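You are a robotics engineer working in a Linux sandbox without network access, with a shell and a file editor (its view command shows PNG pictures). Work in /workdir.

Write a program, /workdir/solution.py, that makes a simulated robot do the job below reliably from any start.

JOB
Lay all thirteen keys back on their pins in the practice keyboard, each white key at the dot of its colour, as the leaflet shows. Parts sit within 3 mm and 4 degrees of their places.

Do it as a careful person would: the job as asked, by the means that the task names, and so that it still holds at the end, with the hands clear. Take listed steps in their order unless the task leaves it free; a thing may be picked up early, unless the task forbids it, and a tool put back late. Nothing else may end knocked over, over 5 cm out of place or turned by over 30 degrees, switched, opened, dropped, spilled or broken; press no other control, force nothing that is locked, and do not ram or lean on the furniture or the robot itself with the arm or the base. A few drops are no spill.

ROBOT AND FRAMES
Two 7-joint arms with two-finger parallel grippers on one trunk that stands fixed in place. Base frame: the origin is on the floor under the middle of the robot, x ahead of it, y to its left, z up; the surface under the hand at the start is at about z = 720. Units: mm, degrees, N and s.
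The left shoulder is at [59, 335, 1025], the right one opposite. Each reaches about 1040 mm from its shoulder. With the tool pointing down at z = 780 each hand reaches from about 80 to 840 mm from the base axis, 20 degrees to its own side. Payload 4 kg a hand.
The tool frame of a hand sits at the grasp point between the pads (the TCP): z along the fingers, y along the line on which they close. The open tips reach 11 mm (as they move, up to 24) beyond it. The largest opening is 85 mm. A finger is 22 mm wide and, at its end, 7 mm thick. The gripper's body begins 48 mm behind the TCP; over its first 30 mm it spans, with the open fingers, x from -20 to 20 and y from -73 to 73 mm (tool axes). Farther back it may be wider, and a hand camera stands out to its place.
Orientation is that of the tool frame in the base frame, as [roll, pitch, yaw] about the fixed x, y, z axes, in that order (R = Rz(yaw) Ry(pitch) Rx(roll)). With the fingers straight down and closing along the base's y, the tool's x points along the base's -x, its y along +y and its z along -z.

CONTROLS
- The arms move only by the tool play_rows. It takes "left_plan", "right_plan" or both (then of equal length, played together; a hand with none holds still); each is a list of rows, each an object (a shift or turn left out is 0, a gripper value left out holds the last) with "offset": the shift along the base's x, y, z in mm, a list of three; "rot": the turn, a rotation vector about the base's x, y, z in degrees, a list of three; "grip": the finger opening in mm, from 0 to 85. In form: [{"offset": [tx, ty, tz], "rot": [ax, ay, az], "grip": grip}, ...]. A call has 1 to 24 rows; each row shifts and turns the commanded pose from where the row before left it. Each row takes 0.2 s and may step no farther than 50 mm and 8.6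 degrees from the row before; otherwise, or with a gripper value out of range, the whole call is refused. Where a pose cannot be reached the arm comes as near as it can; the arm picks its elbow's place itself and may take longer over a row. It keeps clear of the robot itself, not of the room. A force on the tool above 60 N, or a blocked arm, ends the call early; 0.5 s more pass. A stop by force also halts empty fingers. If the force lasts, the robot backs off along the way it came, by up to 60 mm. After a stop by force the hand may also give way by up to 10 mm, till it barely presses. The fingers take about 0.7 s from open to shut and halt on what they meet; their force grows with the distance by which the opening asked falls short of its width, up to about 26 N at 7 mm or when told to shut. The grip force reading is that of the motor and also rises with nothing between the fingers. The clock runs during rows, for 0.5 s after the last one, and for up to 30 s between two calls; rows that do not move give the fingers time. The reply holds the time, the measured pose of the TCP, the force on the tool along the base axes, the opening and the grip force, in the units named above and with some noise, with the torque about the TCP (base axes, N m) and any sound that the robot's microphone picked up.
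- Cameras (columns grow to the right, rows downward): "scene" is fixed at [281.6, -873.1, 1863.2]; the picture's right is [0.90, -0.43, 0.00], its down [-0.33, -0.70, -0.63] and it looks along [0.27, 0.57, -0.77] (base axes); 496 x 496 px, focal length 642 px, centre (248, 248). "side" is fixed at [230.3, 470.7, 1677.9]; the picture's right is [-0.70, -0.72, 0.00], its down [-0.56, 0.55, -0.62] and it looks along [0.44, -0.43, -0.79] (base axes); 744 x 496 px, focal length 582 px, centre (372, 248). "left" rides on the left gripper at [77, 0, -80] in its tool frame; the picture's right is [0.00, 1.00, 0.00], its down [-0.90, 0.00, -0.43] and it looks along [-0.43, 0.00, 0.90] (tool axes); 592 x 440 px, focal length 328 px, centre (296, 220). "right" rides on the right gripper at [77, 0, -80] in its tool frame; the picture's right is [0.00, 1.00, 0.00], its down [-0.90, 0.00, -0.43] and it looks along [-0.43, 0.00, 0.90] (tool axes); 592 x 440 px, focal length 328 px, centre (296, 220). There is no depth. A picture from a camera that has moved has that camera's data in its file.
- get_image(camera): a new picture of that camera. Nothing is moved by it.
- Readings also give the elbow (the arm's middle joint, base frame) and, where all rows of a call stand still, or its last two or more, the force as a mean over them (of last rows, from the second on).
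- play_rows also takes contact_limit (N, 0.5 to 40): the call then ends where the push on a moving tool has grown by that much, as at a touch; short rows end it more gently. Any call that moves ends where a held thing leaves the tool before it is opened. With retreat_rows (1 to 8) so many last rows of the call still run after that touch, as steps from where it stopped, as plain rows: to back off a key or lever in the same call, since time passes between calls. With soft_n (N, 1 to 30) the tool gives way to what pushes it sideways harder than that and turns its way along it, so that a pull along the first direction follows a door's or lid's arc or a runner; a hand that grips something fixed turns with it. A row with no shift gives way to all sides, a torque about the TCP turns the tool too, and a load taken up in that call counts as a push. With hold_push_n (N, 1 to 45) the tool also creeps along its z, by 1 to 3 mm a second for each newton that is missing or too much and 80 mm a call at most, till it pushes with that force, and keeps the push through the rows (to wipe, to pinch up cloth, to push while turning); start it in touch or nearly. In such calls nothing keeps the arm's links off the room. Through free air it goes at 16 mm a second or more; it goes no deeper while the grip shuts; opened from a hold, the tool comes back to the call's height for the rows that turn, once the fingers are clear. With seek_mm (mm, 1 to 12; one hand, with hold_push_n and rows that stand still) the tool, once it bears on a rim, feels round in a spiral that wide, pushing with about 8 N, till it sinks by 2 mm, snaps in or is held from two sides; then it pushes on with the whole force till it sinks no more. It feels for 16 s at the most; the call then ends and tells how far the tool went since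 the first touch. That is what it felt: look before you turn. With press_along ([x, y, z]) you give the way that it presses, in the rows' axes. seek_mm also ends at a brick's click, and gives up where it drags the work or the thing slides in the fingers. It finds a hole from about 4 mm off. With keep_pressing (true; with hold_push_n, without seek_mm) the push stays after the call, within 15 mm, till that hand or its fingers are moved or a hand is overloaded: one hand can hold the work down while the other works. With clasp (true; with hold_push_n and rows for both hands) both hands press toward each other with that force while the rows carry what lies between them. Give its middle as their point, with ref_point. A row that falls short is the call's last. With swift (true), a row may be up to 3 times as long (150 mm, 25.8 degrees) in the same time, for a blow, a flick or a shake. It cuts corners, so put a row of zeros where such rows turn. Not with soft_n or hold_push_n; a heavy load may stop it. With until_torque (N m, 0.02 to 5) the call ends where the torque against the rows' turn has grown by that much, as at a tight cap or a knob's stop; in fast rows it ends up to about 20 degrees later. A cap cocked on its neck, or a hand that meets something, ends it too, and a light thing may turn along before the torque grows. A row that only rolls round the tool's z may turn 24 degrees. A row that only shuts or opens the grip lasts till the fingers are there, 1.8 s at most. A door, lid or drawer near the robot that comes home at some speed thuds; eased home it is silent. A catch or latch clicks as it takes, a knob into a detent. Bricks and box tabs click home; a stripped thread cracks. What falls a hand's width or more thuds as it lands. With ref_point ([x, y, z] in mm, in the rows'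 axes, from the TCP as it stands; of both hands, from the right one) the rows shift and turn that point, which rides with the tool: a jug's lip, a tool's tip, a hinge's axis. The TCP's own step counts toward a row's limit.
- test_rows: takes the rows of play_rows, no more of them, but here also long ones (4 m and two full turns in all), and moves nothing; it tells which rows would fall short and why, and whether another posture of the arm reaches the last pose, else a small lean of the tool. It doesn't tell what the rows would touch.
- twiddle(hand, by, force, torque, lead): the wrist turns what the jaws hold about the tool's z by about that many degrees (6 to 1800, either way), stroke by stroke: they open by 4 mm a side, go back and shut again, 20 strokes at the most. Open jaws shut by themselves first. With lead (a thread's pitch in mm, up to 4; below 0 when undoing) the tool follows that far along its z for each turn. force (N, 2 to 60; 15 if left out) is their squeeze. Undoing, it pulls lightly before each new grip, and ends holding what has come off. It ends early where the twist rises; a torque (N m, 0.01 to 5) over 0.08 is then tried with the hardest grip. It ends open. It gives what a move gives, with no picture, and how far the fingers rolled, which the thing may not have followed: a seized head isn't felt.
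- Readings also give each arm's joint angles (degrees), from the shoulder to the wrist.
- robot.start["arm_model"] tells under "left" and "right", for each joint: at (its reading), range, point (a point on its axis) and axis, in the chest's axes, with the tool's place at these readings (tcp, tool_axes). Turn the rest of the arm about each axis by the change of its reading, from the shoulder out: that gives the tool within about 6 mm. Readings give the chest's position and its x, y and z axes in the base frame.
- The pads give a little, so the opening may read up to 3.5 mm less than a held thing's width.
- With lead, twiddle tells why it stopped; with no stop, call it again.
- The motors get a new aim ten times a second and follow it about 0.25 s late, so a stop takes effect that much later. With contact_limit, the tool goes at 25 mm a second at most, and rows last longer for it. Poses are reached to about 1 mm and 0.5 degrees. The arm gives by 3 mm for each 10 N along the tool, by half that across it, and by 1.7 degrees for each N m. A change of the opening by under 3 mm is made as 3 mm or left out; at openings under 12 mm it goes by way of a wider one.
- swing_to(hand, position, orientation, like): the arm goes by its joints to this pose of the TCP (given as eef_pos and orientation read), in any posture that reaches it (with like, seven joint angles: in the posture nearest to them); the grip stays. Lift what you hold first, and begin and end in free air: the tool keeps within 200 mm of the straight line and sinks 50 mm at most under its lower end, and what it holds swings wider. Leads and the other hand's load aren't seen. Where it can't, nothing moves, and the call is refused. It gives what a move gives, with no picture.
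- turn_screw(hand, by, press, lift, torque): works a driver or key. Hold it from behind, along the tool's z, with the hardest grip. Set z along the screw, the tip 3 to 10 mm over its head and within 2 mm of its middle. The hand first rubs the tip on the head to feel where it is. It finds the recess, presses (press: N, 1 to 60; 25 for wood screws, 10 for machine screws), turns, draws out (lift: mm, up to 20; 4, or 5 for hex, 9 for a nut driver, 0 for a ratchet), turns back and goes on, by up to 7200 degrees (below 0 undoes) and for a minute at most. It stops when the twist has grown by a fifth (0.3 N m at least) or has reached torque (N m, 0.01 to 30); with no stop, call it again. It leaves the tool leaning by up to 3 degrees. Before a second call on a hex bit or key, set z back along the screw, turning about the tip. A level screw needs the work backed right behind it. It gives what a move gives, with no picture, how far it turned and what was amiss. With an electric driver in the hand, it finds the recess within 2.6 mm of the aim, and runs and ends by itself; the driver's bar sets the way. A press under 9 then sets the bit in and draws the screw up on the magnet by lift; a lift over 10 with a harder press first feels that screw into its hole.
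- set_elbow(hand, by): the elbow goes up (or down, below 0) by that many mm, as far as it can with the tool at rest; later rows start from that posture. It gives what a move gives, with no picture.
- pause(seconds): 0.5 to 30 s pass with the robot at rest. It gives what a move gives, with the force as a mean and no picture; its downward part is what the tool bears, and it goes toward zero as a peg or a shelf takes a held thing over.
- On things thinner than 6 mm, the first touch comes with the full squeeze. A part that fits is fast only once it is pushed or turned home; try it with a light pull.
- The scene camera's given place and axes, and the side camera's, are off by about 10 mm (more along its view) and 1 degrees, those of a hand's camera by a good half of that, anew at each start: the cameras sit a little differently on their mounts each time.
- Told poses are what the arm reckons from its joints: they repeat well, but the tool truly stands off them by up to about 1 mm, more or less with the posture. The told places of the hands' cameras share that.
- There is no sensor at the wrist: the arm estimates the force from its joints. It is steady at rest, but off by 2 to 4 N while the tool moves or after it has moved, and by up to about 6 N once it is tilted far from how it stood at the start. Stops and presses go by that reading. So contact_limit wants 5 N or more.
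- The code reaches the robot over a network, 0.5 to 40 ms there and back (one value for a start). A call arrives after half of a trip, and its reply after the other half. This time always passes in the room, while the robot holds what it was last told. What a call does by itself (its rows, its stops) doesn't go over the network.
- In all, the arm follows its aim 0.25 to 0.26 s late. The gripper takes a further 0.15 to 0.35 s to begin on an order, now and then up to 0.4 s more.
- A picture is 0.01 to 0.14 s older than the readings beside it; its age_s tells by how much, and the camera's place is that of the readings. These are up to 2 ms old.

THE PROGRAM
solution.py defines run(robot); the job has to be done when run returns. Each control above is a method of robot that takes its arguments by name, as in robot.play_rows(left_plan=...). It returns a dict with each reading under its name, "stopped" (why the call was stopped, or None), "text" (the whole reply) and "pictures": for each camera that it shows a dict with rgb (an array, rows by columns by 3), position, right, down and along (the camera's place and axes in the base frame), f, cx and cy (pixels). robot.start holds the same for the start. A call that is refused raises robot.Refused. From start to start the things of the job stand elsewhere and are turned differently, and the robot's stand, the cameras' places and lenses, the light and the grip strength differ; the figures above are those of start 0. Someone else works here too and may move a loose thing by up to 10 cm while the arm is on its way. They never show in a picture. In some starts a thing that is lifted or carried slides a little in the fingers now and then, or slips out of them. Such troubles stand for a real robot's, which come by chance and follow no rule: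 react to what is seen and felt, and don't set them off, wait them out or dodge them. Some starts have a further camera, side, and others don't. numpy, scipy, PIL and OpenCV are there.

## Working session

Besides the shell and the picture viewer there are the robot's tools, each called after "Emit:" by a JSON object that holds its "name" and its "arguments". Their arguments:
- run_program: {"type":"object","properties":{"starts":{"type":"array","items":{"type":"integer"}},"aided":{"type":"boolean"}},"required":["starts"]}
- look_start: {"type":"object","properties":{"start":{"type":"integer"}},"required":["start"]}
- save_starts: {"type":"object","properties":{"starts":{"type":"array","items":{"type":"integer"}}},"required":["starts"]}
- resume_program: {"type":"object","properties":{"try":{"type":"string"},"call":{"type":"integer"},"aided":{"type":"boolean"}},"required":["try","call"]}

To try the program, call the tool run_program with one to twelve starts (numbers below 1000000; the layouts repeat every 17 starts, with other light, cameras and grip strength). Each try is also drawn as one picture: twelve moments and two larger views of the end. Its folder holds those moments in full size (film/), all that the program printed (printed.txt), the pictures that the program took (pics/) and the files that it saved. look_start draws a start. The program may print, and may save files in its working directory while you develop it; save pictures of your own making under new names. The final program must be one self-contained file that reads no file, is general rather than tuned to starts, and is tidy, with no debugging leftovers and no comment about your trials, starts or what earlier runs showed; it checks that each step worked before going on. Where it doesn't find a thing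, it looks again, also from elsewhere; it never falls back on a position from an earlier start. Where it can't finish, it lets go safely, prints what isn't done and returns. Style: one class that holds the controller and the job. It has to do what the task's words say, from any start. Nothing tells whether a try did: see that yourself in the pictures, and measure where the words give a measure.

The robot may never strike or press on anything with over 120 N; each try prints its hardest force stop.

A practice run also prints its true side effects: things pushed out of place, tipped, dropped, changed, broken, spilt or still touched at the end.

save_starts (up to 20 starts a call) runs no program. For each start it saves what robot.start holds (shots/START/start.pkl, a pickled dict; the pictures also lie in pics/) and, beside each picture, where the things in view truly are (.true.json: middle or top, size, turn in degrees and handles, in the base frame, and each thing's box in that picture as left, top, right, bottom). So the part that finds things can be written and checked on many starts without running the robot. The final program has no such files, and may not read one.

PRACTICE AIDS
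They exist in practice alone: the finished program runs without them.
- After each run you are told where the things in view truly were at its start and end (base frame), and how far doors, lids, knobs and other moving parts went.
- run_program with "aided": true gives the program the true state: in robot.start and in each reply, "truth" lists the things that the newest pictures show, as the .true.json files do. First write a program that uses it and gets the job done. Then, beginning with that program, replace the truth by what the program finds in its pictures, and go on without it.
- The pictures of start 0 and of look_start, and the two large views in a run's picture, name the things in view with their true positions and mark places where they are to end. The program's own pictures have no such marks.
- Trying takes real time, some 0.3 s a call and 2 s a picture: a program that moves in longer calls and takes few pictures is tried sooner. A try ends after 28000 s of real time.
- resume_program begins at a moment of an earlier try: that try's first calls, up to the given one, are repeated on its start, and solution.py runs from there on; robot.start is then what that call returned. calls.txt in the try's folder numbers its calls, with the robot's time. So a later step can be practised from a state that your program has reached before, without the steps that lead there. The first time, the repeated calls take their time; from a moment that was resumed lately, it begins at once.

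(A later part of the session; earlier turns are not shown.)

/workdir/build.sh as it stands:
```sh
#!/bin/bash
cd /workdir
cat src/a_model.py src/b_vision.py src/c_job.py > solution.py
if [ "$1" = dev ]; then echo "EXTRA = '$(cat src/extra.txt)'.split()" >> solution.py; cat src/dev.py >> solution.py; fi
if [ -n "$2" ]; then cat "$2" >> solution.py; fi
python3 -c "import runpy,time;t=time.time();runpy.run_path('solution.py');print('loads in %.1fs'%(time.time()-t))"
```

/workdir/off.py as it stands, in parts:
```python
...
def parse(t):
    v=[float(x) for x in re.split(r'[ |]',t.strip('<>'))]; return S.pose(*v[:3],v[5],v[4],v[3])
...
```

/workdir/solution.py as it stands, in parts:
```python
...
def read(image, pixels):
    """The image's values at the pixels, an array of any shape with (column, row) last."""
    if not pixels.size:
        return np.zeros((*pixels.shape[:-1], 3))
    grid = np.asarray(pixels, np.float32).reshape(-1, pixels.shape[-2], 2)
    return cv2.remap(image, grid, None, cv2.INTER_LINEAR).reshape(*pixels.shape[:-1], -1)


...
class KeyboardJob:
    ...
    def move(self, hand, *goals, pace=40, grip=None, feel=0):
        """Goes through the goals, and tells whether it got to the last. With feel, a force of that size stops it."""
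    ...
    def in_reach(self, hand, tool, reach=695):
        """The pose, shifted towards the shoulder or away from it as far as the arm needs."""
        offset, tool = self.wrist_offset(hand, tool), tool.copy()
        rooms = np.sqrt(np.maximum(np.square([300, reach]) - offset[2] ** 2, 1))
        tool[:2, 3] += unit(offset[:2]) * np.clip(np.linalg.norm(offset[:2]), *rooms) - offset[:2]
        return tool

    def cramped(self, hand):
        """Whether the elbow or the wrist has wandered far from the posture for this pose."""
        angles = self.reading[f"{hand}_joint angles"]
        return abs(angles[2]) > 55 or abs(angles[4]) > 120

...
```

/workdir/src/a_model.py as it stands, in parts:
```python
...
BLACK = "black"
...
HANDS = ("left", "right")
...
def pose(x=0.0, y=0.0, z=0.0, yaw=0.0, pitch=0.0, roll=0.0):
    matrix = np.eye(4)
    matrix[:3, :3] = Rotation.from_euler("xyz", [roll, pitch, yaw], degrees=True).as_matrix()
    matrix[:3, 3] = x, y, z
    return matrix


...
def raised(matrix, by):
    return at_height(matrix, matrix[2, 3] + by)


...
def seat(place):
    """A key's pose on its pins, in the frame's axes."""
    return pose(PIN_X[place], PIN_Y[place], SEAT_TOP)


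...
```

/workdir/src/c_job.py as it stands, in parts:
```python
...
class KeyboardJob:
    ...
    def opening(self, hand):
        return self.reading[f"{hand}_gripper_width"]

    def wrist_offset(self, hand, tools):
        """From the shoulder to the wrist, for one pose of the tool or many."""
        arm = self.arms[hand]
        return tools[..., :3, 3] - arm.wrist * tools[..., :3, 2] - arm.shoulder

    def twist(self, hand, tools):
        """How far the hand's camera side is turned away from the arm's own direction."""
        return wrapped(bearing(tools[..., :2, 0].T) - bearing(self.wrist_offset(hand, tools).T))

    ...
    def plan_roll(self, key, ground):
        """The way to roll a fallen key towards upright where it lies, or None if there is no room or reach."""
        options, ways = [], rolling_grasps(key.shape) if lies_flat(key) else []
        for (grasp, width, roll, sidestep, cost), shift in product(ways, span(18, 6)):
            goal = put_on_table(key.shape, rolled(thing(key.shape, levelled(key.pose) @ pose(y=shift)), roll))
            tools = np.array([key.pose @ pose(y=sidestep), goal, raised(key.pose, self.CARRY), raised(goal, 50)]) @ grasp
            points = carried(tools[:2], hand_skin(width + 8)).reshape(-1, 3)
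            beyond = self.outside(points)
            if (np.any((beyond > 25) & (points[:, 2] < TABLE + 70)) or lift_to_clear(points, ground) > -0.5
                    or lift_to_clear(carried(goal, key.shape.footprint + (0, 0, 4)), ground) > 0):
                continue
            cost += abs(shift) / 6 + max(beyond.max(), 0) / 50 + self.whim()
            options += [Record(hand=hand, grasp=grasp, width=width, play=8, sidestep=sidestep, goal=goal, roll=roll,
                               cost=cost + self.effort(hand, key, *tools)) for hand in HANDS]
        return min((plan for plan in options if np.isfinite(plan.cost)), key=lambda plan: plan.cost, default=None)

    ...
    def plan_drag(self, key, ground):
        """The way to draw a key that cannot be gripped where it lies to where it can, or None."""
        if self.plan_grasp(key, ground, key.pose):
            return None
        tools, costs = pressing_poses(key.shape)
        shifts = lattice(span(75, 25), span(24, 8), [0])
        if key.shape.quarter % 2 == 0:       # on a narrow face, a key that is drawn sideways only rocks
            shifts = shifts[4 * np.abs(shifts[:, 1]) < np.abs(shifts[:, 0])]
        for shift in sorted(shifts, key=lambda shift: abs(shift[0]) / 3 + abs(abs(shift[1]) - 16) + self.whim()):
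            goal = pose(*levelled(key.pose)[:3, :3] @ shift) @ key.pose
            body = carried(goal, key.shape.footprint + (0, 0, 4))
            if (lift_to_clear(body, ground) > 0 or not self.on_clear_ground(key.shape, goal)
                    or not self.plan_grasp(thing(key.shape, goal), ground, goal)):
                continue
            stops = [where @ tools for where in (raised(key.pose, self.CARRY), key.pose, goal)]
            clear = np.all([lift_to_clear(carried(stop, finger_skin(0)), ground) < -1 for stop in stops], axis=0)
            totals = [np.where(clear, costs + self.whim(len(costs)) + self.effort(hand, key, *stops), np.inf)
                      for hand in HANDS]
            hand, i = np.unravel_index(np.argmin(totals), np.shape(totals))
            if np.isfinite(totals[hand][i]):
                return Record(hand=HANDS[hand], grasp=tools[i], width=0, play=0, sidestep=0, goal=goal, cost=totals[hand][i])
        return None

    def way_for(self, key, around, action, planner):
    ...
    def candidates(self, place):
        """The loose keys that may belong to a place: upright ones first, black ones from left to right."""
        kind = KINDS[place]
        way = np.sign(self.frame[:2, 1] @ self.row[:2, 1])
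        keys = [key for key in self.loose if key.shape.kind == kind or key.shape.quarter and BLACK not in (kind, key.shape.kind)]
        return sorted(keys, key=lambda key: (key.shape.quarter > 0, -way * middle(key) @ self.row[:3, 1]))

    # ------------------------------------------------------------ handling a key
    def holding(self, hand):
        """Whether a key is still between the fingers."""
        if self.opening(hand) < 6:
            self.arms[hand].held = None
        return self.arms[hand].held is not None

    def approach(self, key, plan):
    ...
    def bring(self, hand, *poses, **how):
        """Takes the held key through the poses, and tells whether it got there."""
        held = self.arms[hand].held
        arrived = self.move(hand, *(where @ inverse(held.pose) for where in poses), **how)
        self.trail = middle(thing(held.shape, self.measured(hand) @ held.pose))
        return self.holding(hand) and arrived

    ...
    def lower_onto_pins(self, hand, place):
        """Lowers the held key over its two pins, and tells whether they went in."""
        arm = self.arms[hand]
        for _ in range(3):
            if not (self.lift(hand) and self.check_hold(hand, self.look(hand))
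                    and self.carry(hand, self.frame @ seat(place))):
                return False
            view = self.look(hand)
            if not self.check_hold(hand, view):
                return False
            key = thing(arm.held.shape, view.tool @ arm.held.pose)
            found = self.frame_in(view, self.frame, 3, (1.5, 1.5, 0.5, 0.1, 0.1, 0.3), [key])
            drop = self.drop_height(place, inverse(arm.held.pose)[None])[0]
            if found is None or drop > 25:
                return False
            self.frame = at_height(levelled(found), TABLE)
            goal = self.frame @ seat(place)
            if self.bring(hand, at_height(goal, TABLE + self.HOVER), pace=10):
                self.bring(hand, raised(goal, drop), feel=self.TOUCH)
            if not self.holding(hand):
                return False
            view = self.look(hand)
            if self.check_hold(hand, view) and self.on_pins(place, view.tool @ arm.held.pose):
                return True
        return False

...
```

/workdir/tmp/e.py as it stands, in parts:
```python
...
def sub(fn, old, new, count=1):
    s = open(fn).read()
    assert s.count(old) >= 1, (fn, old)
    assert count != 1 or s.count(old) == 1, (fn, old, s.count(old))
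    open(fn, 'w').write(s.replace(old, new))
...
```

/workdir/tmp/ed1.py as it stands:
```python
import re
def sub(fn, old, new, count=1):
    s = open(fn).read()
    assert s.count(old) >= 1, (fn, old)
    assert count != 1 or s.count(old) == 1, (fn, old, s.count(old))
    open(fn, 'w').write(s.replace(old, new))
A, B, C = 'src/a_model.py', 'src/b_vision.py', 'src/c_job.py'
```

```bash
cd /workdir && sed -n 255,270p src/c_job.py && cat tmp/ed1.py > tmp/e.py && cat >> tmp/e.py <<'EOF'
sub(C, '''        """Lowers the held key over its two pins, and tells whether they went in."""
        arm = self.arms[hand]
        for _ in range(3):
''', '''        """Lowers the held key over its two pins, and tells whether they went in. After a miss it aims a little off."""
        arm = self.arms[hand]
        for along in (0, 1.5, -1.5):
''')
sub(C, '''            goal = self.frame @ seat(place)
            if self.bring(''', '''            goal = self.frame @ seat(place) @ pose(along)
            if self.bring(''')
sub(C, '''            tools = np.array([key.pose @ pose(y=sidestep), goal, raised(key.pose, self.CARRY), raised(goal, 50)]) @ grasp
''', '''            stops = [key.pose @ pose(y=sidestep), goal, raised(key.pose, self.CARRY), raised(goal, 50)]
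            tools = np.array(stops) @ grasp
''')
sub(C, '''                return Record(hand=HANDS[hand], grasp=tools[i], width=0, play=0, sidestep=0, goal=goal, cost=totals[hand][i])
''', '''                return Record(hand=HANDS[hand], grasp=tools[i], width=0, play=0, sidestep=0, goal=goal,
                              cost=totals[hand][i])
''')
sub(C, '''        keys = [key for key in self.loose if key.shape.kind == kind or key.shape.quarter and BLACK not in (kind, key.shape.kind)]
''', '''        keys = [key for key in self.loose
                if key.shape.kind == kind or key.shape.quarter and BLACK not in (kind, key.shape.kind)]
''')
sub(C, '''        if self.opening(hand) < 6:
            self.arms[hand].held = None
        return self.arms[hand].held is not None
''', '''        arm = self.arms[hand]
        if arm.held is not None and self.opening(hand) < 6:
            print(f"The {arm.held.shape.kind} key has slipped out of the fingers.")
            arm.held = None
        return arm.held is not None
''')
EOF
python3 tmp/e.py; python3 -m pyflakes --version; python3 -m vulture --version
```

```text
        return abs(angles[2]) > 55 or abs(angles[4]) > 120

    def travel(self, hand, goal, grip=None):
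        """Takes the empty hand up, over everything on the table, and down to the goal."""
        self.park(HANDS[1 - HANDS.index(hand)])
        arm = self.arms[hand]
        safe = TABLE + PIN_TOP + 70
        for _ in range(2):
            rise, sink = (at_height(tool, max(tool[2, 3], safe)) for tool in (arm.aim, goal))
            if self.move(hand, self.in_reach(hand, rise, self.FULL_REACH), sink, goal, grip=grip) and not self.cramped(hand):
                return True
            self.move(hand, self.in_reach(hand, at_height(arm.aim, max(arm.aim[2, 3], safe + 60)), 650))
            self.swing(hand, self.in_reach(hand, at_height(goal, max(goal[2, 3], safe + 60)), 650))
        return self.move(hand, goal, grip=grip)
    def park(self, hand):
python3.13: No module named pyflakes
python3.13: No module named vulture
```

```bash
cd /workdir && cat tmp/ed1.py > tmp/e.py && cat >> tmp/e.py <<'EOF'
sub(C, '''            if self.move(hand, self.in_reach(hand, rise, self.FULL_REACH), sink, goal, grip=grip) and not self.cramped(hand):
                return True
''', '''            rise = self.in_reach(hand, rise, self.FULL_REACH)
            if self.move(hand, rise, sink, goal, grip=grip) and not self.cramped(hand):
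                return True
''')
EOF
python3 tmp/e.py; ./build.sh final; awk 'length>120{print FILENAME": "FNR": "length}' solution.py
python3 - <<'EOF'
import ast,re,collections
s=open('/workdir/solution.py').read()
t=ast.parse(s)
names=[n.name for n in ast.walk(t) if isinstance(n,(ast.FunctionDef,))]+[x.id for n in ast.walk(t) if isinstance(n,ast.Assign) for tt in n.targets for x in ast.walk(tt) if isinstance(x,ast.Name)]
for n in set(names):
    c=len(re.findall(r'\b%s\b'%n,s))
    if c<2: print('unused',n)
for f in ast.walk(t):
    if isinstance(f,ast.FunctionDef):
        st={x.id for x in ast.walk(f) if isinstance(x,ast.Name) and isinstance(x.ctx,ast.Store)}|{a.arg for a in f.args.args}
        ld={x.id for x in ast.walk(f) if isinstance(x,ast.Name) and isinstance(x.ctx,ast.Load)}
        if st-ld-{'_'}: print(f.name, st-ld-{'_'})
EOF
timeout 550 python3 lay17.py 0 4 5 15 2>&1 | tail -20
```

```text
loads in 0.6s
unused __init__
layout 0 13 <653.0 -43.0 720.0|0.0 0.0 -6.0> ['right', 'left'] | 
     l4/12 l16/12 r19/6 l17/12 l33/6 r19/12 l17/12 l20/12 r31/12 r19/12 r17/12 l20/12 r19/12
     MM MM Mr Mr DM MM MM rr DM MM rr rr rr 31s
layout 4 13 <492.0 -462.0 720.0|0.0 0.0 -47.0> ['right'] | 
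     r5/12 r22/12 r19/12 r34/12 r19/12 r19/12 r17/12 r19/12 r17/12 r19/12 r17/12 r19/12 r19/12
     OO OO Mr DM MM MM Mr MM MM rM rr rr rr 62s
layout 5 13 <563.0 -434.0 720.0|0.0 0.0 -41.0> ['right'] | 
     r7/12 r20/12 r19/12 r18/12 r26/12 r19/12 r17/12 r19/12 r17/12 r19/12 r17/12 r19/12 r19/12
     OO OO Mr MM MM MM MM MM MD rr rr MM rr 75s
layout 15 13 <511.0 -417.0 720.0|0.0 0.0 -38.0> ['right'] | 
     r6/12 l67/12 r19/12 r17/12 r24/12 r19/12 r17/12 r19/12 r17/12 r19/12 r17/12 r19/12 r19/12
     OO OO OO OO MM MM MM MM Mr rM rM MM rr 109s
```

```bash
cd /workdir && python3 seq.py 018_start117 | cut -c1-1500; grep -n "next_action" runs/018_start117/dev.txt | head -5 | cut -c1-220; cat lay17.py; cp -r src src_v7
```

```text
018_start117 s12 L2 |100:D |112:D L1 |146:k |162:k |174:k L1 |205:E L1 |236:F L5 relay3 roll3-365 L3 .
20:#48 t110 next_action() -> [lay{'place': 0} low C/0<817.9 -135.3 720.0|-0.0 0.0 -36.3> s=1.00 n=123 plan(right c=5.9 tip=[-16.   0.   8.] 180.0 -30.0 0.0>)] 
33:#68 t142 next_action() -> [lay{'place': 1} black/0<896.5 -104.1 720.0|0.0 -0.0 -36.4> s=1.00 n=76 plan(right c=46.1 tip=[-59.   0.  11.] 180.0 -45.0 0.0>)] 
47:#90 t179 next_action() -> [lay{'place': 2} D/0<358.7 -682.1 720.0|0.0 0.0 -39.2> s=1.00 n=123 plan(right c=19.1 tip=[48.  0.  6.] 180.0 -15.0 0.0>)] 
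53:#102 t200 next_action() -> [lay{'place': 2} D/0<366.4 -679.7 720.0|0.0 0.0 -37.3> s=1.00 n=123 plan(right c=34.3 tip=[16.  0. 16.] 180.0 -30.0 0.0>)] 
60:#117 t228 next_action() -> [lay{'place': 2} D/0<359.3 -691.2 720.0|-0.0 0.0 -35.4> s=1.00 n=115 plan(right c=24.6 tip=[76.  0.  3.] 180.0 0.0 0.0>)] 
from off import *
import sys,time
def layout(s):
    lists=[[t for t in json.load(open(f))['things']] for f in glob.glob(f'/workdir/shots/{s}/pics/*.true.json')]
    lists.sort(key=lambda l:-len(l)); idn=lambda t:(t['name'],tuple(t['centre']))
    m=list(lists[0])
    for l in lists[1:]:
        for i,t in enumerate(l):
            ids=[idn(x) for x in m]
            if idn(t) not in ids:
                m.insert(ids.index(idn(l[i-1]))+1 if i else 0,t)
    fr=[t for t in m if t['name']=='keyboard frame'][0]
    W=[t for t in m if t['name']=='white key']; B=[t for t in m if t['name']=='black key']
    keys=[]
    for kind,t in list(zip(S.WHITES,W))+[('black',t) for t in B]:
        sh=S.KEYS[kind]; k=S.thing(sh,S.pose(*t['centre'][:2],720,t['yaw']+90)); 
        k.pose=k.pose@S.pose(*-(S.middle(S.thing(sh,np.eye(4)))*(1,1,0))); k.merit=1; keys.append(k)
    return S.pose(*fr['centre'][:2],720,fr['yaw']+90),keys,[t for t in m if 'key' not in t['name']]
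def job(s):
    r=types.SimpleNamespace(start=pickle.load(open(f'/workdir/shots/{s}/start.pkl','rb')))
    J=S.KeyboardJob(r); J.frame,J.loose,J.foreign=layout(s); J.survey=lambda **k:None; J.take_stock(); return J
if __name__=='__main__':
  for s in map(int,sys.argv[1:]):
    J=job(s); t=time.time()
    out=[]
    for f in J.foreign:
        c=S.carried(S.pose(*f['centre'],f['yaw']),S.lattice(*[np.linspace(-a/2,a/2,7) for a in f['size'][:2]],[0]))
        out.append('%s %.0f h%.0f pk%.0f'%(f['name'].split()[-1],J.outside(c).min(),f['foot_top_z'][1]-720,min(np.linalg.norm(c[:,:2]-(400,y),axis=1).min() for y in (440,-440))))
    print('layout',s,len(J.loose),fmt(J.frame),J.hands_for(J.frame[:3,3]),'|',', '.join(out))
    line=[]; fall=[]
    for place in range(13):
        if not J.candidates(place): J.seated+=(place,); continue
        key=J.candidates(place)[0]
        r=''
        for q in (1,3):
            sh=S.FALLEN[key.shape.kind,q]; f=S.thing(sh,S.at_rest(sh,key.pose@S.pose(y=4*(q-2))))
            J.loose=J.others(key)+[f]
            st=J.way_for(f,J.around(f),J.roll,J.plan_roll); tag={'roll':'r','relay':'M','drag':'D'}[st[0].__name__] if st else 'O' if J.make_room(f,J.roll,J.plan_roll) else 'X'
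            r+=tag
            J.loose=J.others(f)+[key]
        fall.append(r)
        p=J.plan_lay(key,S.relief(J.around(key)),place); tag=''
        if p is None:
            pl=lambda k,a:J.plan_lay(k,a,place)
            p=J.plan_relay(key,J.around(key),pl); tag='RELAY'
            if p: key.pose=p.goal; p=pl(key,S.relief(J.around(key)))
        line.append('%s%s'%(tag,'NONE' if p is None else '%s%.0f/%d'%(p.hand[0],p.cost,p.play)))
        J.loose=J.others(key); J.seated+=(place,)
    print('    ',' '.join(line)); print('    ',' '.join(fall),'%.0fs'%(time.time()-t),flush=True)
```

Emit:
{"name": "run_program", "arguments": {"starts": [136,137,138,139,140,141,142,143,144,145,146,151]}}

```text
start 136: the program ran to its end; ended at 501 s after 309 calls; force stops 0; side effects: none; picture: runs/020_start136/film.png
truly, at the start (base frame, mm): keyboard frame middle [653.0, -43.0, 750.0], turned -96.0 degrees; white key middle [755.0, 334.0, 734.0], turned -92.0 degrees; black key middle [721.0, 146.0, 735.0], turned -94.0 degrees; white key middle [675.0, -375.0, 734.0], turned -94.0 degrees; black key middle [743.0, -276.0, 735.0], turned -95.0 degrees; white key middle [664.0, 99.0, 734.0], turned -96.0 degrees; white key middle [665.0, -467.0, 734.0], turned -104.0 degrees; black key middle [769.0, 470.0, 735.0], turned -122.0 degrees; white key middle [697.0, 256.0, 734.0], turned -94.0 degrees; black key middle [706.0, 298.0, 735.0], turned -95.0 degrees; white key middle [723.0, -224.0, 734.0], turned -96.0 degrees; black key middle [672.0, -409.0, 735.0], turned -95.0 degrees; white key middle [646.0, 200.0, 734.0], turned -90.0 degrees; white key middle [679.0, -315.0, 734.0], turned -92.0 degrees
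truly, at the end (base frame, mm): keyboard frame middle [653.0, -43.0, 750.0], turned -96.0 degrees; white key middle [673.0, 38.0, 760.0], turned -96.0 degrees; black key middle [690.0, -44.0, 761.0], turned -96.0 degrees; white key middle [671.0, 15.0, 760.0], turned -96.0 degrees; black key middle [687.0, -70.0, 761.0], turned -96.0 degrees; white key middle [668.0, -9.0, 760.0], turned -96.0 degrees; white key middle [666.0, -33.0, 760.0], turned -96.0 degrees; black key middle [697.0, 26.0, 761.0], turned -96.0 degrees; white key middle [664.0, -56.0, 760.0], turned -96.0 degrees; black key middle [694.0, -2.0, 761.0], turned -96.0 degrees; white key middle [661.0, -79.0, 760.0], turned -96.0 degrees; black key middle [684.0, -97.0, 761.0], turned -96.0 degrees; white key middle [659.0, -102.0, 760.0], turned -96.0 degrees; white key middle [656.0, -126.0, 760.0], turned -96.0 degrees; white dinghy middle [604.0, 540.0, 728.0], turned -95.0 degrees; steel ballast middle [611.0, 635.0, 735.0], turned -95.0 degrees
All thirteen keys sit on their pins.

start 137: the program ran to its end; ended at 505 s after 322 calls; force stops 0; side effects: none; picture: runs/020_start137/film.png
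truly, at the start (base frame, mm): keyboard frame middle [713.0, -106.0, 750.0], turned -87.0 degrees; white key middle [794.0, 297.0, 734.0], turned -90.0 degrees; black key middle [722.0, 91.0, 735.0], turned -90.0 degrees; white key middle [774.0, -421.0, 734.0], turned -88.0 degrees; black key middle [715.0, -312.0, 735.0], turned -90.0 degrees; white key middle [706.0, 54.0, 734.0], turned -89.0 degrees; white key middle [671.0, -530.0, 734.0], turned -95.0 degrees; black key middle [701.0, 390.0, 735.0], turned -68.0 degrees; white key middle [661.0, 194.0, 734.0], turned -84.0 degrees; black key middle [694.0, 261.0, 735.0], turned -88.0 degrees; white key middle [658.0, -265.0, 734.0], turned -95.0 degrees; black key middle [699.0, -479.0, 735.0], turned -93.0 degrees; white key middle [644.0, 135.0, 734.0], turned -91.0 degrees; white key middle [669.0, -360.0, 734.0], turned -95.0 degrees
truly, at the end (base frame, mm): keyboard frame middle [713.0, -106.0, 750.0], turned -87.0 degrees; white key middle [720.0, -24.0, 760.0], turned -87.0 degrees; black key middle [749.0, -100.0, 761.0], turned -87.0 degrees; white key middle [721.0, -47.0, 760.0], turned -87.0 degrees; black key middle [751.0, -127.0, 761.0], turned -87.0 degrees; white key middle [722.0, -70.0, 760.0], turned -87.0 degrees; white key middle [723.0, -93.0, 760.0], turned -87.0 degrees; black key middle [745.0, -31.0, 761.0], turned -87.0 degrees; white key middle [724.0, -117.0, 760.0], turned -87.0 degrees; black key middle [747.0, -59.0, 761.0], turned -87.0 degrees; white key middle [726.0, -141.0, 760.0], turned -87.0 degrees; black key middle [752.0, -154.0, 761.0], turned -87.0 degrees; white key middle [728.0, -164.0, 760.0], turned -87.0 degrees; white key middle [729.0, -188.0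, 760.0], turned -87.0 degrees; white dinghy middle [581.0, 480.0, 728.0], turned -90.0 degrees; steel ballast middle [581.0, 575.0, 735.0], turned -90.0 degrees
The black key has slipped out of the fingers.
The A key has slipped out of the fingers.
All thirteen keys sit on their pins.

start 138: the program ran to its end; ended at 428 s after 281 calls; force stops 0; side effects: none; picture: runs/020_start138/film.png
truly, at the start (base frame, mm): keyboard frame middle [490.0, 522.0, 750.0], turned -48.0 degrees; white key middle [244.0, 868.0, 734.0], turned -40.0 degrees; black key middle [371.0, 695.0, 735.0], turned -48.0 degrees; white key middle [711.0, 310.0, 734.0], turned -41.0 degrees; black key middle [659.0, 401.0, 735.0], turned -42.0 degrees; white key middle [353.0, 600.0, 734.0], turned -43.0 degrees; white key middle [793.0, 267.0, 734.0], turned -49.0 degrees; black key middle [87.0, 911.0, 735.0], turned -62.0 degrees; white key middle [247.0, 709.0, 734.0], turned -44.0 degrees; black key middle [240.0, 781.0, 735.0], turned -40.0 degrees; white key middle [572.0, 378.0, 734.0], turned -45.0 degrees; black key middle [750.0, 290.0, 735.0], turned -44.0 degrees; white key middle [295.0, 682.0, 734.0], turned -47.0 degrees; white key middle [699.0, 379.0, 734.0], turned -40.0 degrees; keyboard leaflet middle [694.0, 766.0, 853.0], turned -57.0 degrees
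truly, at the end (base frame, mm): keyboard frame middle [490.0, 522.0, 750.0], turned -48.0 degrees; white key middle [444.0, 591.0, 760.0], turned -48.0 degrees; black key middle [515.0, 549.0, 761.0], turned -48.0 degrees; white key middle [460.0, 573.0, 760.0], turned -48.0 degrees; black key middle [534.0, 529.0, 761.0], turned -48.0 degrees; white key middle [475.0, 556.0, 760.0], turned -48.0 degrees; white key middle [491.0, 538.0, 760.0], turned -48.0 degrees; black key middle [469.0, 601.0, 761.0], turned -48.0 degrees; white key middle [507.0, 521.0, 760.0], turned -48.0 degrees; black key middle [488.0, 580.0, 761.0], turned -48.0 degrees; white key middle [523.0, 503.0, 760.0], turned -48.0 degrees; black key middle [551.0, 508.0, 761.0], turned -48.0 degrees; white key middle [538.0, 486.0, 760.0], turned -48.0 degrees; white key middle [554.0, 469.0, 760.0], turned -48.0 degrees; white dinghy middle [-29.0, 837.0, 728.0], turned -44.0 degrees; steel ballast middle [-97.0, 903.0, 735.0], turned -44.0 degrees
All thirteen keys sit on their pins.

start 139: the program ran to its end; ended at 569 s after 332 calls; force stops 0; side effects: none; picture: runs/020_start139/film.png
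truly, at the start (base frame, mm): keyboard frame middle [667.0, -135.0, 750.0], turned -91.0 degrees; white key middle [698.0, 258.0, 734.0], turned -91.0 degrees; black key middle [741.0, 67.0, 735.0], turned -94.0 degrees; white key middle [636.0, -438.0, 734.0], turned -91.0 degrees; black key middle [722.0, -321.0, 735.0], turned -94.0 degrees; white key middle [673.0, 31.0, 734.0], turned -95.0 degrees; white key middle [758.0, -562.0, 734.0], turned -91.0 degrees; black key middle [670.0, 362.0, 735.0], turned 113.0 degrees; white key middle [669.0, 176.0, 734.0], turned -98.0 degrees; black key middle [726.0, 220.0, 735.0], turned -93.0 degrees; white key middle [679.0, -282.0, 734.0], turned -93.0 degrees; black key middle [686.0, -519.0, 735.0], turned -93.0 degrees; white key middle [651.0, 118.0, 734.0], turned -92.0 degrees; white key middle [640.0, -376.0, 734.0], turned -86.0 degrees
truly, at the end (base frame, mm): keyboard frame middle [667.0, -135.0, 750.0], turned -91.0 degrees; white key middle [680.0, -53.0, 760.0], turned -91.0 degrees; black key middle [704.0, -132.0, 761.0], turned -91.0 degrees; white key middle [680.0, -77.0, 760.0], turned -91.0 degrees; black key middle [704.0, -159.0, 761.0], turned -91.0 degrees; white key middle [679.0, -100.0, 760.0], turned -91.0 degrees; white key middle [679.0, -123.0, 760.0], turned -91.0 degrees; black key middle [705.0, -63.0, 761.0], turned -90.0 degrees; white key middle [679.0, -147.0, 760.0], turned -91.0 degrees; black key middle [705.0, -91.0, 761.0], turned -91.0 degrees; white key middle [679.0, -171.0, 760.0], turned -91.0 degrees; black key middle [704.0, -186.0, 761.0], turned -91.0 degrees; white key middle [678.0, -194.0, 760.0], turned -91.0 degrees; white key middle [678.0, -218.0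, 760.0], turned -91.0 degrees; white dinghy middle [599.0, 465.0, 728.0], turned -93.0 degrees
All thirteen keys sit on their pins.

start 140: the program ran to its end; ended at 429 s after 280 calls; force stops 0; side effects: none; picture: runs/020_start140/film.png
truly, at the start (base frame, mm): keyboard frame middle [492.0, -462.0, 750.0], turned -137.0 degrees; white key middle [793.0, -201.0, 734.0], turned -135.0 degrees; black key middle [644.0, -339.0, 735.0], turned -136.0 degrees; white key middle [277.0, -681.0, 734.0], turned -134.0 degrees; black key middle [363.0, -604.0, 735.0], turned -139.0 degrees; white key middle [613.0, -364.0, 734.0], turned -139.0 degrees; white key middle [237.0, -780.0, 734.0], turned -130.0 degrees; black key middle [833.0, -114.0, 735.0], turned -127.0 degrees; white key middle [727.0, -256.0, 734.0], turned -136.0 degrees; black key middle [768.0, -245.0, 735.0], turned -138.0 degrees; white key middle [365.0, -541.0, 734.0], turned -137.0 degrees; black key middle [267.0, -732.0, 735.0], turned -135.0 degrees; white key middle [651.0, -260.0, 734.0], turned -137.0 degrees; white key middle [351.0, -660.0, 734.0], turned -135.0 degrees; keyboard leaflet middle [729.0, -643.0, 853.0], turned -140.0 degrees
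truly, at the end (base frame, mm): keyboard frame middle [492.0, -462.0, 750.0], turned -137.0 degrees; white key middle [560.0, -414.0, 760.0], turned -137.0 degrees; black key middle [519.0, -486.0, 761.0], turned -138.0 degrees; white key middle [543.0, -430.0, 760.0], turned -138.0 degrees; black key middle [500.0, -504.0, 761.0], turned -138.0 degrees; white key middle [526.0, -446.0, 760.0], turned -138.0 degrees; white key middle [509.0, -462.0, 760.0], turned -138.0 degrees; black key middle [571.0, -439.0, 761.0], turned -138.0 degrees; white key middle [491.0, -478.0, 760.0], turned -137.0 degrees; black key middle [549.0, -458.0, 761.0], turned -138.0 degrees; white key middle [474.0, -494.0, 760.0], turned -137.0 degrees; black key middle [480.0, -523.0, 761.0], turned -137.0 degrees; white key middle [457.0, -510.0, 760.0], turned -138.0 degrees; white key middle [439.0, -526.0, 760.0], turned -138.0 degrees
All thirteen keys sit on their pins.

start 141: the program ran to its end; ended at 516 s after 328 calls; force stops 0; side effects: none; picture: runs/020_start141/film.png
truly, at the start (base frame, mm): keyboard frame middle [563.0, -434.0, 750.0], turned -131.0 degrees; white key middle [785.0, -127.0, 734.0], turned -131.0 degrees; black key middle [664.0, -252.0, 735.0], turned -125.0 degrees; white key middle [374.0, -686.0, 734.0], turned -133.0 degrees; black key middle [409.0, -571.0, 735.0], turned -130.0 degrees; white key middle [629.0, -302.0, 734.0], turned -130.0 degrees; white key middle [275.0, -747.0, 734.0], turned -134.0 degrees; black key middle [902.0, -88.0, 735.0], turned -99.0 degrees; white key middle [700.0, -159.0, 734.0], turned -131.0 degrees; black key middle [775.0, -166.0, 735.0], turned -130.0 degrees; white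 key middle [420.0, -519.0, 734.0], turned -136.0 degrees; black key middle [295.0, -693.0, 735.0], turned -124.0 degrees; white key middle [714.0, -231.0, 734.0], turned -129.0 degrees; white key middle [383.0, -615.0, 734.0], turned -129.0 degrees; keyboard leaflet middle [781.0, -599.0, 853.0], turned -126.0 degrees
truly, at the end (base frame, mm): keyboard frame middle [563.0, -434.0, 750.0], turned -131.0 degrees; white key middle [625.0, -379.0, 760.0], turned -131.0 degrees; black key middle [593.0, -456.0, 761.0], turned -131.0 degrees; white key middle [611.0, -398.0, 760.0], turned -131.0 degrees; black key middle [575.0, -476.0, 761.0], turned -131.0 degrees; white key middle [595.0, -415.0, 760.0], turned -132.0 degrees; white key middle [579.0, -433.0, 760.0], turned -131.0 degrees; black key middle [638.0, -403.0, 761.0], turned -131.0 degrees; white key middle [564.0, -451.0, 760.0], turned -131.0 degrees; black key middle [620.0, -425.0, 761.0], turned -131.0 degrees; white key middle [548.0, -468.0, 760.0], turned -131.0 degrees; black key middle [558.0, -496.0, 761.0], turned -131.0 degrees; white key middle [533.0, -486.0, 760.0], turned -131.0 degrees; white key middle [517.0, -504.0, 760.0], turned -131.0 degrees
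All thirteen keys sit on their pins.

start 142: the program ran to its end; ended at 713 s after 415 calls; force stops 0; side effects: none; picture: runs/020_start142/film.png
truly, at the start (base frame, mm): keyboard frame middle [666.0, -51.0, 750.0], turned -91.0 degrees; white key middle [678.0, 356.0, 734.0], turned -97.0 degrees; black key middle [729.0, 158.0, 735.0], turned -91.0 degrees; white key middle [691.0, -347.0, 734.0], turned -88.0 degrees; black key middle [648.0, -252.0, 735.0], turned -93.0 degrees; white key middle [681.0, 126.0, 734.0], turned -92.0 degrees; white key middle [652.0, -442.0, 734.0], turned -93.0 degrees; black key middle [801.0, 444.0, 735.0], turned -87.0 degrees; white key middle [692.0, 270.0, 734.0], turned -92.0 degrees; black key middle [745.0, 305.0, 735.0], turned -90.0 degrees; white key middle [684.0, -202.0, 734.0], turned -95.0 degrees; black key middle [728.0, -393.0, 735.0], turned -93.0 degrees; white key middle [708.0, 198.0, 734.0], turned -93.0 degrees; white key middle [742.0, -295.0, 734.0], turned -90.0 degrees
truly, at the end (base frame, mm): keyboard frame middle [666.0, -51.0, 750.0], turned -91.0 degrees; white key middle [679.0, 30.0, 760.0], turned -91.0 degrees; black key middle [703.0, -48.0, 761.0], turned -91.0 degrees; white key middle [679.0, 7.0, 760.0], turned -91.0 degrees; black key middle [702.0, -102.0, 761.0], turned -92.0 degrees; white key middle [679.0, -16.0, 760.0], turned -92.0 degrees; white key middle [678.0, -39.0, 760.0], turned -92.0 degrees; black key middle [705.0, 21.0, 761.0], turned -91.0 degrees; white key middle [678.0, -63.0, 760.0], turned -91.0 degrees; black key middle [704.0, -7.0, 761.0], turned -91.0 degrees; white key middle [677.0, -87.0, 760.0], turned -91.0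 degrees; black key middle [702.0, -76.0, 761.0], turned -91.0 degrees; white key middle [676.0, -111.0, 760.0], turned -91.0 degrees; white key middle [676.0, -133.0, 760.0], turned -92.0 degrees; white dinghy middle [596.0, 550.0, 728.0], turned -91.0 degrees; steel ballast middle [599.0, 645.0, 735.0], turned -91.0 degrees
The low C key has slipped out of the fingers.
The F key has slipped out of the fingers.
The F key has slipped out of the fingers.
All thirteen keys sit on their pins.

start 143: the program ran to its end; ended at 660 s after 360 calls; force stops 0; side effects: none; picture: runs/020_start143/film.png
truly, at the start (base frame, mm): keyboard frame middle [703.0, 1.0, 750.0], turned 88.0 degrees; white key middle [674.0, 398.0, 734.0], turned -84.0 degrees; black key middle [725.0, 225.0, 735.0], turned -87.0 degrees; white key middle [670.0, -296.0, 734.0], turned -83.0 degrees; black key middle [735.0, -198.0, 735.0], turned -86.0 degrees; white key middle [682.0, 154.0, 734.0], turned -87.0 degrees; white key middle [761.0, -409.0, 734.0], turned -80.0 degrees; black key middle [661.0, 455.0, 735.0], turned -92.0 degrees; white key middle [645.0, 304.0, 734.0], turned -88.0 degrees; black key middle [691.0, 352.0, 735.0], turned -92.0 degrees; white key middle [701.0, -151.0, 734.0], turned -87.0 degrees; black key middle [774.0, -349.0, 735.0], turned -86.0 degrees; white key middle [717.0, 263.0, 734.0], turned -87.0 degrees; white key middle [665.0, -239.0, 734.0], turned -88.0 degrees
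truly, at the end (base frame, mm): keyboard frame middle [703.0, 1.0, 750.0], turned 88.0 degrees; white key middle [690.0, -81.0, 760.0], turned 88.0 degrees; black key middle [666.0, -1.0, 761.0], turned 88.0 degrees; white key middle [690.0, -57.0, 760.0], turned 88.0 degrees; black key middle [665.0, -42.0, 761.0], turned 88.0 degrees; white key middle [691.0, -33.0, 760.0], turned 88.0 degrees; white key middle [691.0, -10.0, 760.0], turned 88.0 degrees; black key middle [668.0, 53.0, 761.0], turned 88.0 degrees; white key middle [692.0, 13.0, 760.0], turned 88.0 degrees; black key middle [668.0, 26.0, 761.0], turned 89.0 degrees; white key middle [693.0, 37.0, 760.0], turned 88.0 degrees; black key middle [665.0, -71.0, 761.0], turned 88.0 degrees; white key middle [693.0, 60.0, 760.0], turned 88.0 degrees; white key middle [694.0, 84.0, 760.0], turned 88.0 degrees; steel ballast middle [542.0, 680.0, 735.0], turned -87.0 degrees
All thirteen keys sit on their pins.

start 144: the program ran to its end; ended at 441 s after 289 calls; force stops 0; side effects: none; picture: runs/020_start144/film.png
truly, at the start (base frame, mm): keyboard frame middle [543.0, -471.0, 750.0], turned -131.0 degrees; white key middle [805.0, -178.0, 734.0], turned -133.0 degrees; black key middle [616.0, -269.0, 735.0], turned -134.0 degrees; white key middle [341.0, -700.0, 734.0], turned -133.0 degrees; black key middle [388.0, -607.0, 735.0], turned -132.0 degrees; white key middle [643.0, -352.0, 734.0], turned -131.0 degrees; white key middle [266.0, -777.0, 734.0], turned -138.0 degrees; black key middle [785.0, -59.0, 735.0], turned -131.0 degrees; white key middle [705.0, -201.0, 734.0], turned -135.0 degrees; black key middle [779.0, -209.0, 735.0], turned -132.0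 degrees; white key middle [401.0, -543.0, 734.0], turned -137.0 degrees; black key middle [342.0, -776.0, 735.0], turned -132.0 degrees; white key middle [705.0, -284.0, 734.0], turned -133.0 degrees; white key middle [359.0, -636.0, 734.0], turned -133.0 degrees; keyboard leaflet middle [758.0, -676.0, 853.0], turned -142.0 degrees
truly, at the end (base frame, mm): keyboard frame middle [543.0, -471.0, 750.0], turned -131.0 degrees; white key middle [605.0, -416.0, 760.0], turned -131.0 degrees; black key middle [572.0, -493.0, 761.0], turned -131.0 degrees; white key middle [591.0, -434.0, 760.0], turned -131.0 degrees; black key middle [555.0, -514.0, 761.0], turned -131.0 degrees; white key middle [575.0, -452.0, 760.0], turned -132.0 degrees; white key middle [560.0, -470.0, 760.0], turned -132.0 degrees; black key middle [619.0, -440.0, 761.0], turned -132.0 degrees; white key middle [544.0, -488.0, 760.0], turned -132.0 degrees; black key middle [601.0, -462.0, 761.0], turned -132.0 degrees; white key middle [529.0, -505.0, 760.0], turned -132.0 degrees; black key middle [538.0, -534.0, 761.0], turned -131.0 degrees; white key middle [513.0, -523.0, 760.0], turned -131.0 degrees; white key middle [497.0, -540.0, 760.0], turned -132.0 degrees
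All thirteen keys sit on their pins.

start 145: the program ran to its end; ended at 534 s after 332 calls; force stops 0; side effects: none; picture: runs/020_start145/film.png
truly, at the start (base frame, mm): keyboard frame middle [676.0, -83.0, 750.0], turned -84.0 degrees; white key middle [644.0, 303.0, 734.0], turned -90.0 degrees; black key middle [708.0, 108.0, 735.0], turned -85.0 degrees; white key middle [751.0, -378.0, 734.0], turned -84.0 degrees; black key middle [706.0, -285.0, 735.0], turned -84.0 degrees; white key middle [671.0, 61.0, 734.0], turned -87.0 degrees; white key middle [672.0, -483.0, 734.0], turned -89.0 degrees; black key middle [748.0, 394.0, 735.0], turned -83.0 degrees; white key middle [654.0, 219.0, 734.0], turned -85.0 degrees; black key middle [684.0, 260.0, 735.0], turned -87.0 degrees; white key middle [697.0, -234.0, 734.0], turned -89.0 degrees; black key middle [697.0, -434.0, 735.0], turned -83.0 degrees; white key middle [659.0, 156.0, 734.0], turned -82.0 degrees; white key middle [688.0, -330.0, 734.0], turned -87.0 degrees
truly, at the end (base frame, mm): keyboard frame middle [676.0, -83.0, 750.0], turned -84.0 degrees; white key middle [679.0, 0.0, 760.0], turned -84.0 degrees; black key middle [712.0, -75.0, 761.0], turned -85.0 degrees; white key middle [682.0, -23.0, 760.0], turned -84.0 degrees; black key middle [715.0, -102.0, 761.0], turned -85.0 degrees; white key middle [684.0, -47.0, 760.0], turned -85.0 degrees; white key middle [686.0, -70.0, 760.0], turned -84.0 degrees; black key middle [705.0, -6.0, 761.0], turned -85.0 degrees; white key middle [689.0, -93.0, 760.0], turned -84.0 degrees; black key middle [708.0, -34.0, 761.0], turned -85.0 degrees; white key middle [691.0, -117.0, 760.0], turned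 -84.0 degrees; black key middle [718.0, -129.0, 761.0], turned -84.0 degrees; white key middle [693.0, -140.0, 760.0], turned -85.0 degrees; white key middle [695.0, -163.0, 760.0], turned -85.0 degrees; white dinghy middle [533.0, 492.0, 728.0], turned -87.0 degrees; steel ballast middle [528.0, 587.0, 735.0], turned -87.0 degrees
The black key has slipped out of the fingers.
All thirteen keys sit on their pins.

start 146: the program ran to its end; ended at 506 s after 308 calls; force stops 0; side effects: none; picture: runs/020_start146/film.png
truly, at the start (base frame, mm): keyboard frame middle [693.0, 35.0, 750.0], turned -88.0 degrees; white key middle [694.0, 438.0, 734.0], turned -78.0 degrees; black key middle [729.0, 244.0, 735.0], turned -86.0 degrees; white key middle [699.0, -267.0, 734.0], turned -87.0 degrees; black key middle [663.0, -165.0, 735.0], turned -87.0 degrees; white key middle [660.0, 192.0, 734.0], turned -87.0 degrees; white key middle [799.0, -374.0, 734.0], turned -78.0 degrees; black key middle [694.0, 583.0, 735.0], turned -63.0 degrees; white key middle [672.0, 331.0, 734.0], turned -86.0 degrees; black key middle [692.0, 381.0, 735.0], turned -83.0 degrees; white key middle [732.0, -115.0, 734.0], turned -84.0 degrees; black key middle [750.0, -318.0, 735.0], turned -86.0 degrees; white key middle [645.0, 278.0, 734.0], turned -84.0 degrees; white key middle [742.0, -209.0, 734.0], turned -87.0 degrees; thumb nut middle [492.0, -928.0, 878.0], turned -84.0 degrees; kindling tray middle [488.0, -802.0, 735.0], turned -84.0 degrees
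truly, at the end (base frame, mm): keyboard frame middle [693.0, 35.0, 750.0], turned -88.0 degrees; white key middle [703.0, 117.0, 760.0], turned -89.0 degrees; black key middle [730.0, 39.0, 761.0], turned -88.0 degrees; white key middle [704.0, 93.0, 760.0], turned -88.0 degrees; black key middle [731.0, 12.0, 761.0], turned -88.0 degrees; white key middle [704.0, 70.0, 760.0], turned -89.0 degrees; white key middle [705.0, 47.0, 760.0], turned -89.0 degrees; black key middle [729.0, 109.0, 761.0], turned -88.0 degrees; white key middle [705.0, 23.0, 760.0], turned -89.0 degrees; black key middle [729.0, 81.0, 761.0], turned -89.0 degrees; white key middle [706.0, 0.0, 760.0], turned -88.0 degrees; black key middle [731.0, -14.0, 761.0], turned -89.0 degrees; white key middle [707.0, -24.0, 760.0], turned -88.0 degrees; white key middle [708.0, -48.0, 760.0], turned -88.0 degrees; white dinghy middle [522.0, 610.0, 728.0], turned -84.0 degrees; steel ballast middle [511.0, 704.0, 735.0], turned -84.0 degrees
All thirteen keys sit on their pins.

start 151: the program ran to its end; ended at 487 s after 299 calls; force stops 0; side effects: none; picture: runs/020_start151/film.png
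truly, at the start (base frame, mm): keyboard frame middle [511.0, -417.0, 750.0], turned -128.0 degrees; white key middle [805.0, -132.0, 734.0], turned -126.0 degrees; black key middle [684.0, -298.0, 735.0], turned -129.0 degrees; white key middle [348.0, -674.0, 734.0], turned -129.0 degrees; black key middle [425.0, -617.0, 735.0], turned -123.0 degrees; white key middle [632.0, -316.0, 734.0], turned -133.0 degrees; white key middle [364.0, -802.0, 734.0], turned -131.0 degrees; black key middle [890.0, -99.0, 735.0], turned -127.0 degrees; white key middle [737.0, -214.0, 734.0], turned -131.0 degrees; black key middle [750.0, -166.0, 735.0], turned -126.0 degrees; white key middle [452.0, -561.0, 734.0], turned -132.0 degrees; black key middle [326.0, -703.0, 735.0], turned -130.0 degrees; white key middle [704.0, -253.0, 734.0], turned -132.0 degrees; white key middle [385.0, -647.0, 734.0], turned -128.0 degrees
truly, at the end (base frame, mm): keyboard frame middle [511.0, -417.0, 750.0], turned -128.0 degrees; white key middle [571.0, -360.0, 760.0], turned -128.0 degrees; black key middle [543.0, -437.0, 761.0], turned -128.0 degrees; white key middle [557.0, -378.0, 760.0], turned -128.0 degrees; black key middle [526.0, -458.0, 761.0], turned -128.0 degrees; white key middle [542.0, -397.0, 760.0], turned -128.0 degrees; white key middle [528.0, -415.0, 760.0], turned -128.0 degrees; black key middle [584.0, -382.0, 761.0], turned -128.0 degrees; white key middle [513.0, -434.0, 760.0], turned -128.0 degrees; black key middle [568.0, -405.0, 761.0], turned -128.0 degrees; white key middle [499.0, -452.0, 760.0], turned -128.0 degrees; black key middle [509.0, -479.0, 761.0], turned -128.0 degrees; white key middle [484.0, -471.0, 760.0], turned -128.0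 degrees; white key middle [470.0, -489.0, 760.0], turned -128.0 degrees
All thirteen keys sit on their pins.
```

```bash
cd /workdir && ls runs/020_start142 && ls runs/020_start142/film; tail -3 runs/020_start142/calls.txt | cut -c1-300
```

```text
calls.txt
film
film.png
pics
printed.txt
solution.py
00_0s.png
01_25s.png
02_66s.png
03_94s.png
04_120s.png
05_154s.png
06_221s.png
07_278s.png
08_347s.png
09_444s.png
10_613s.png
11_713s.png
413 708.4 s play_rows
414 708.4 s get_image
415 713.3 s play_rows
```

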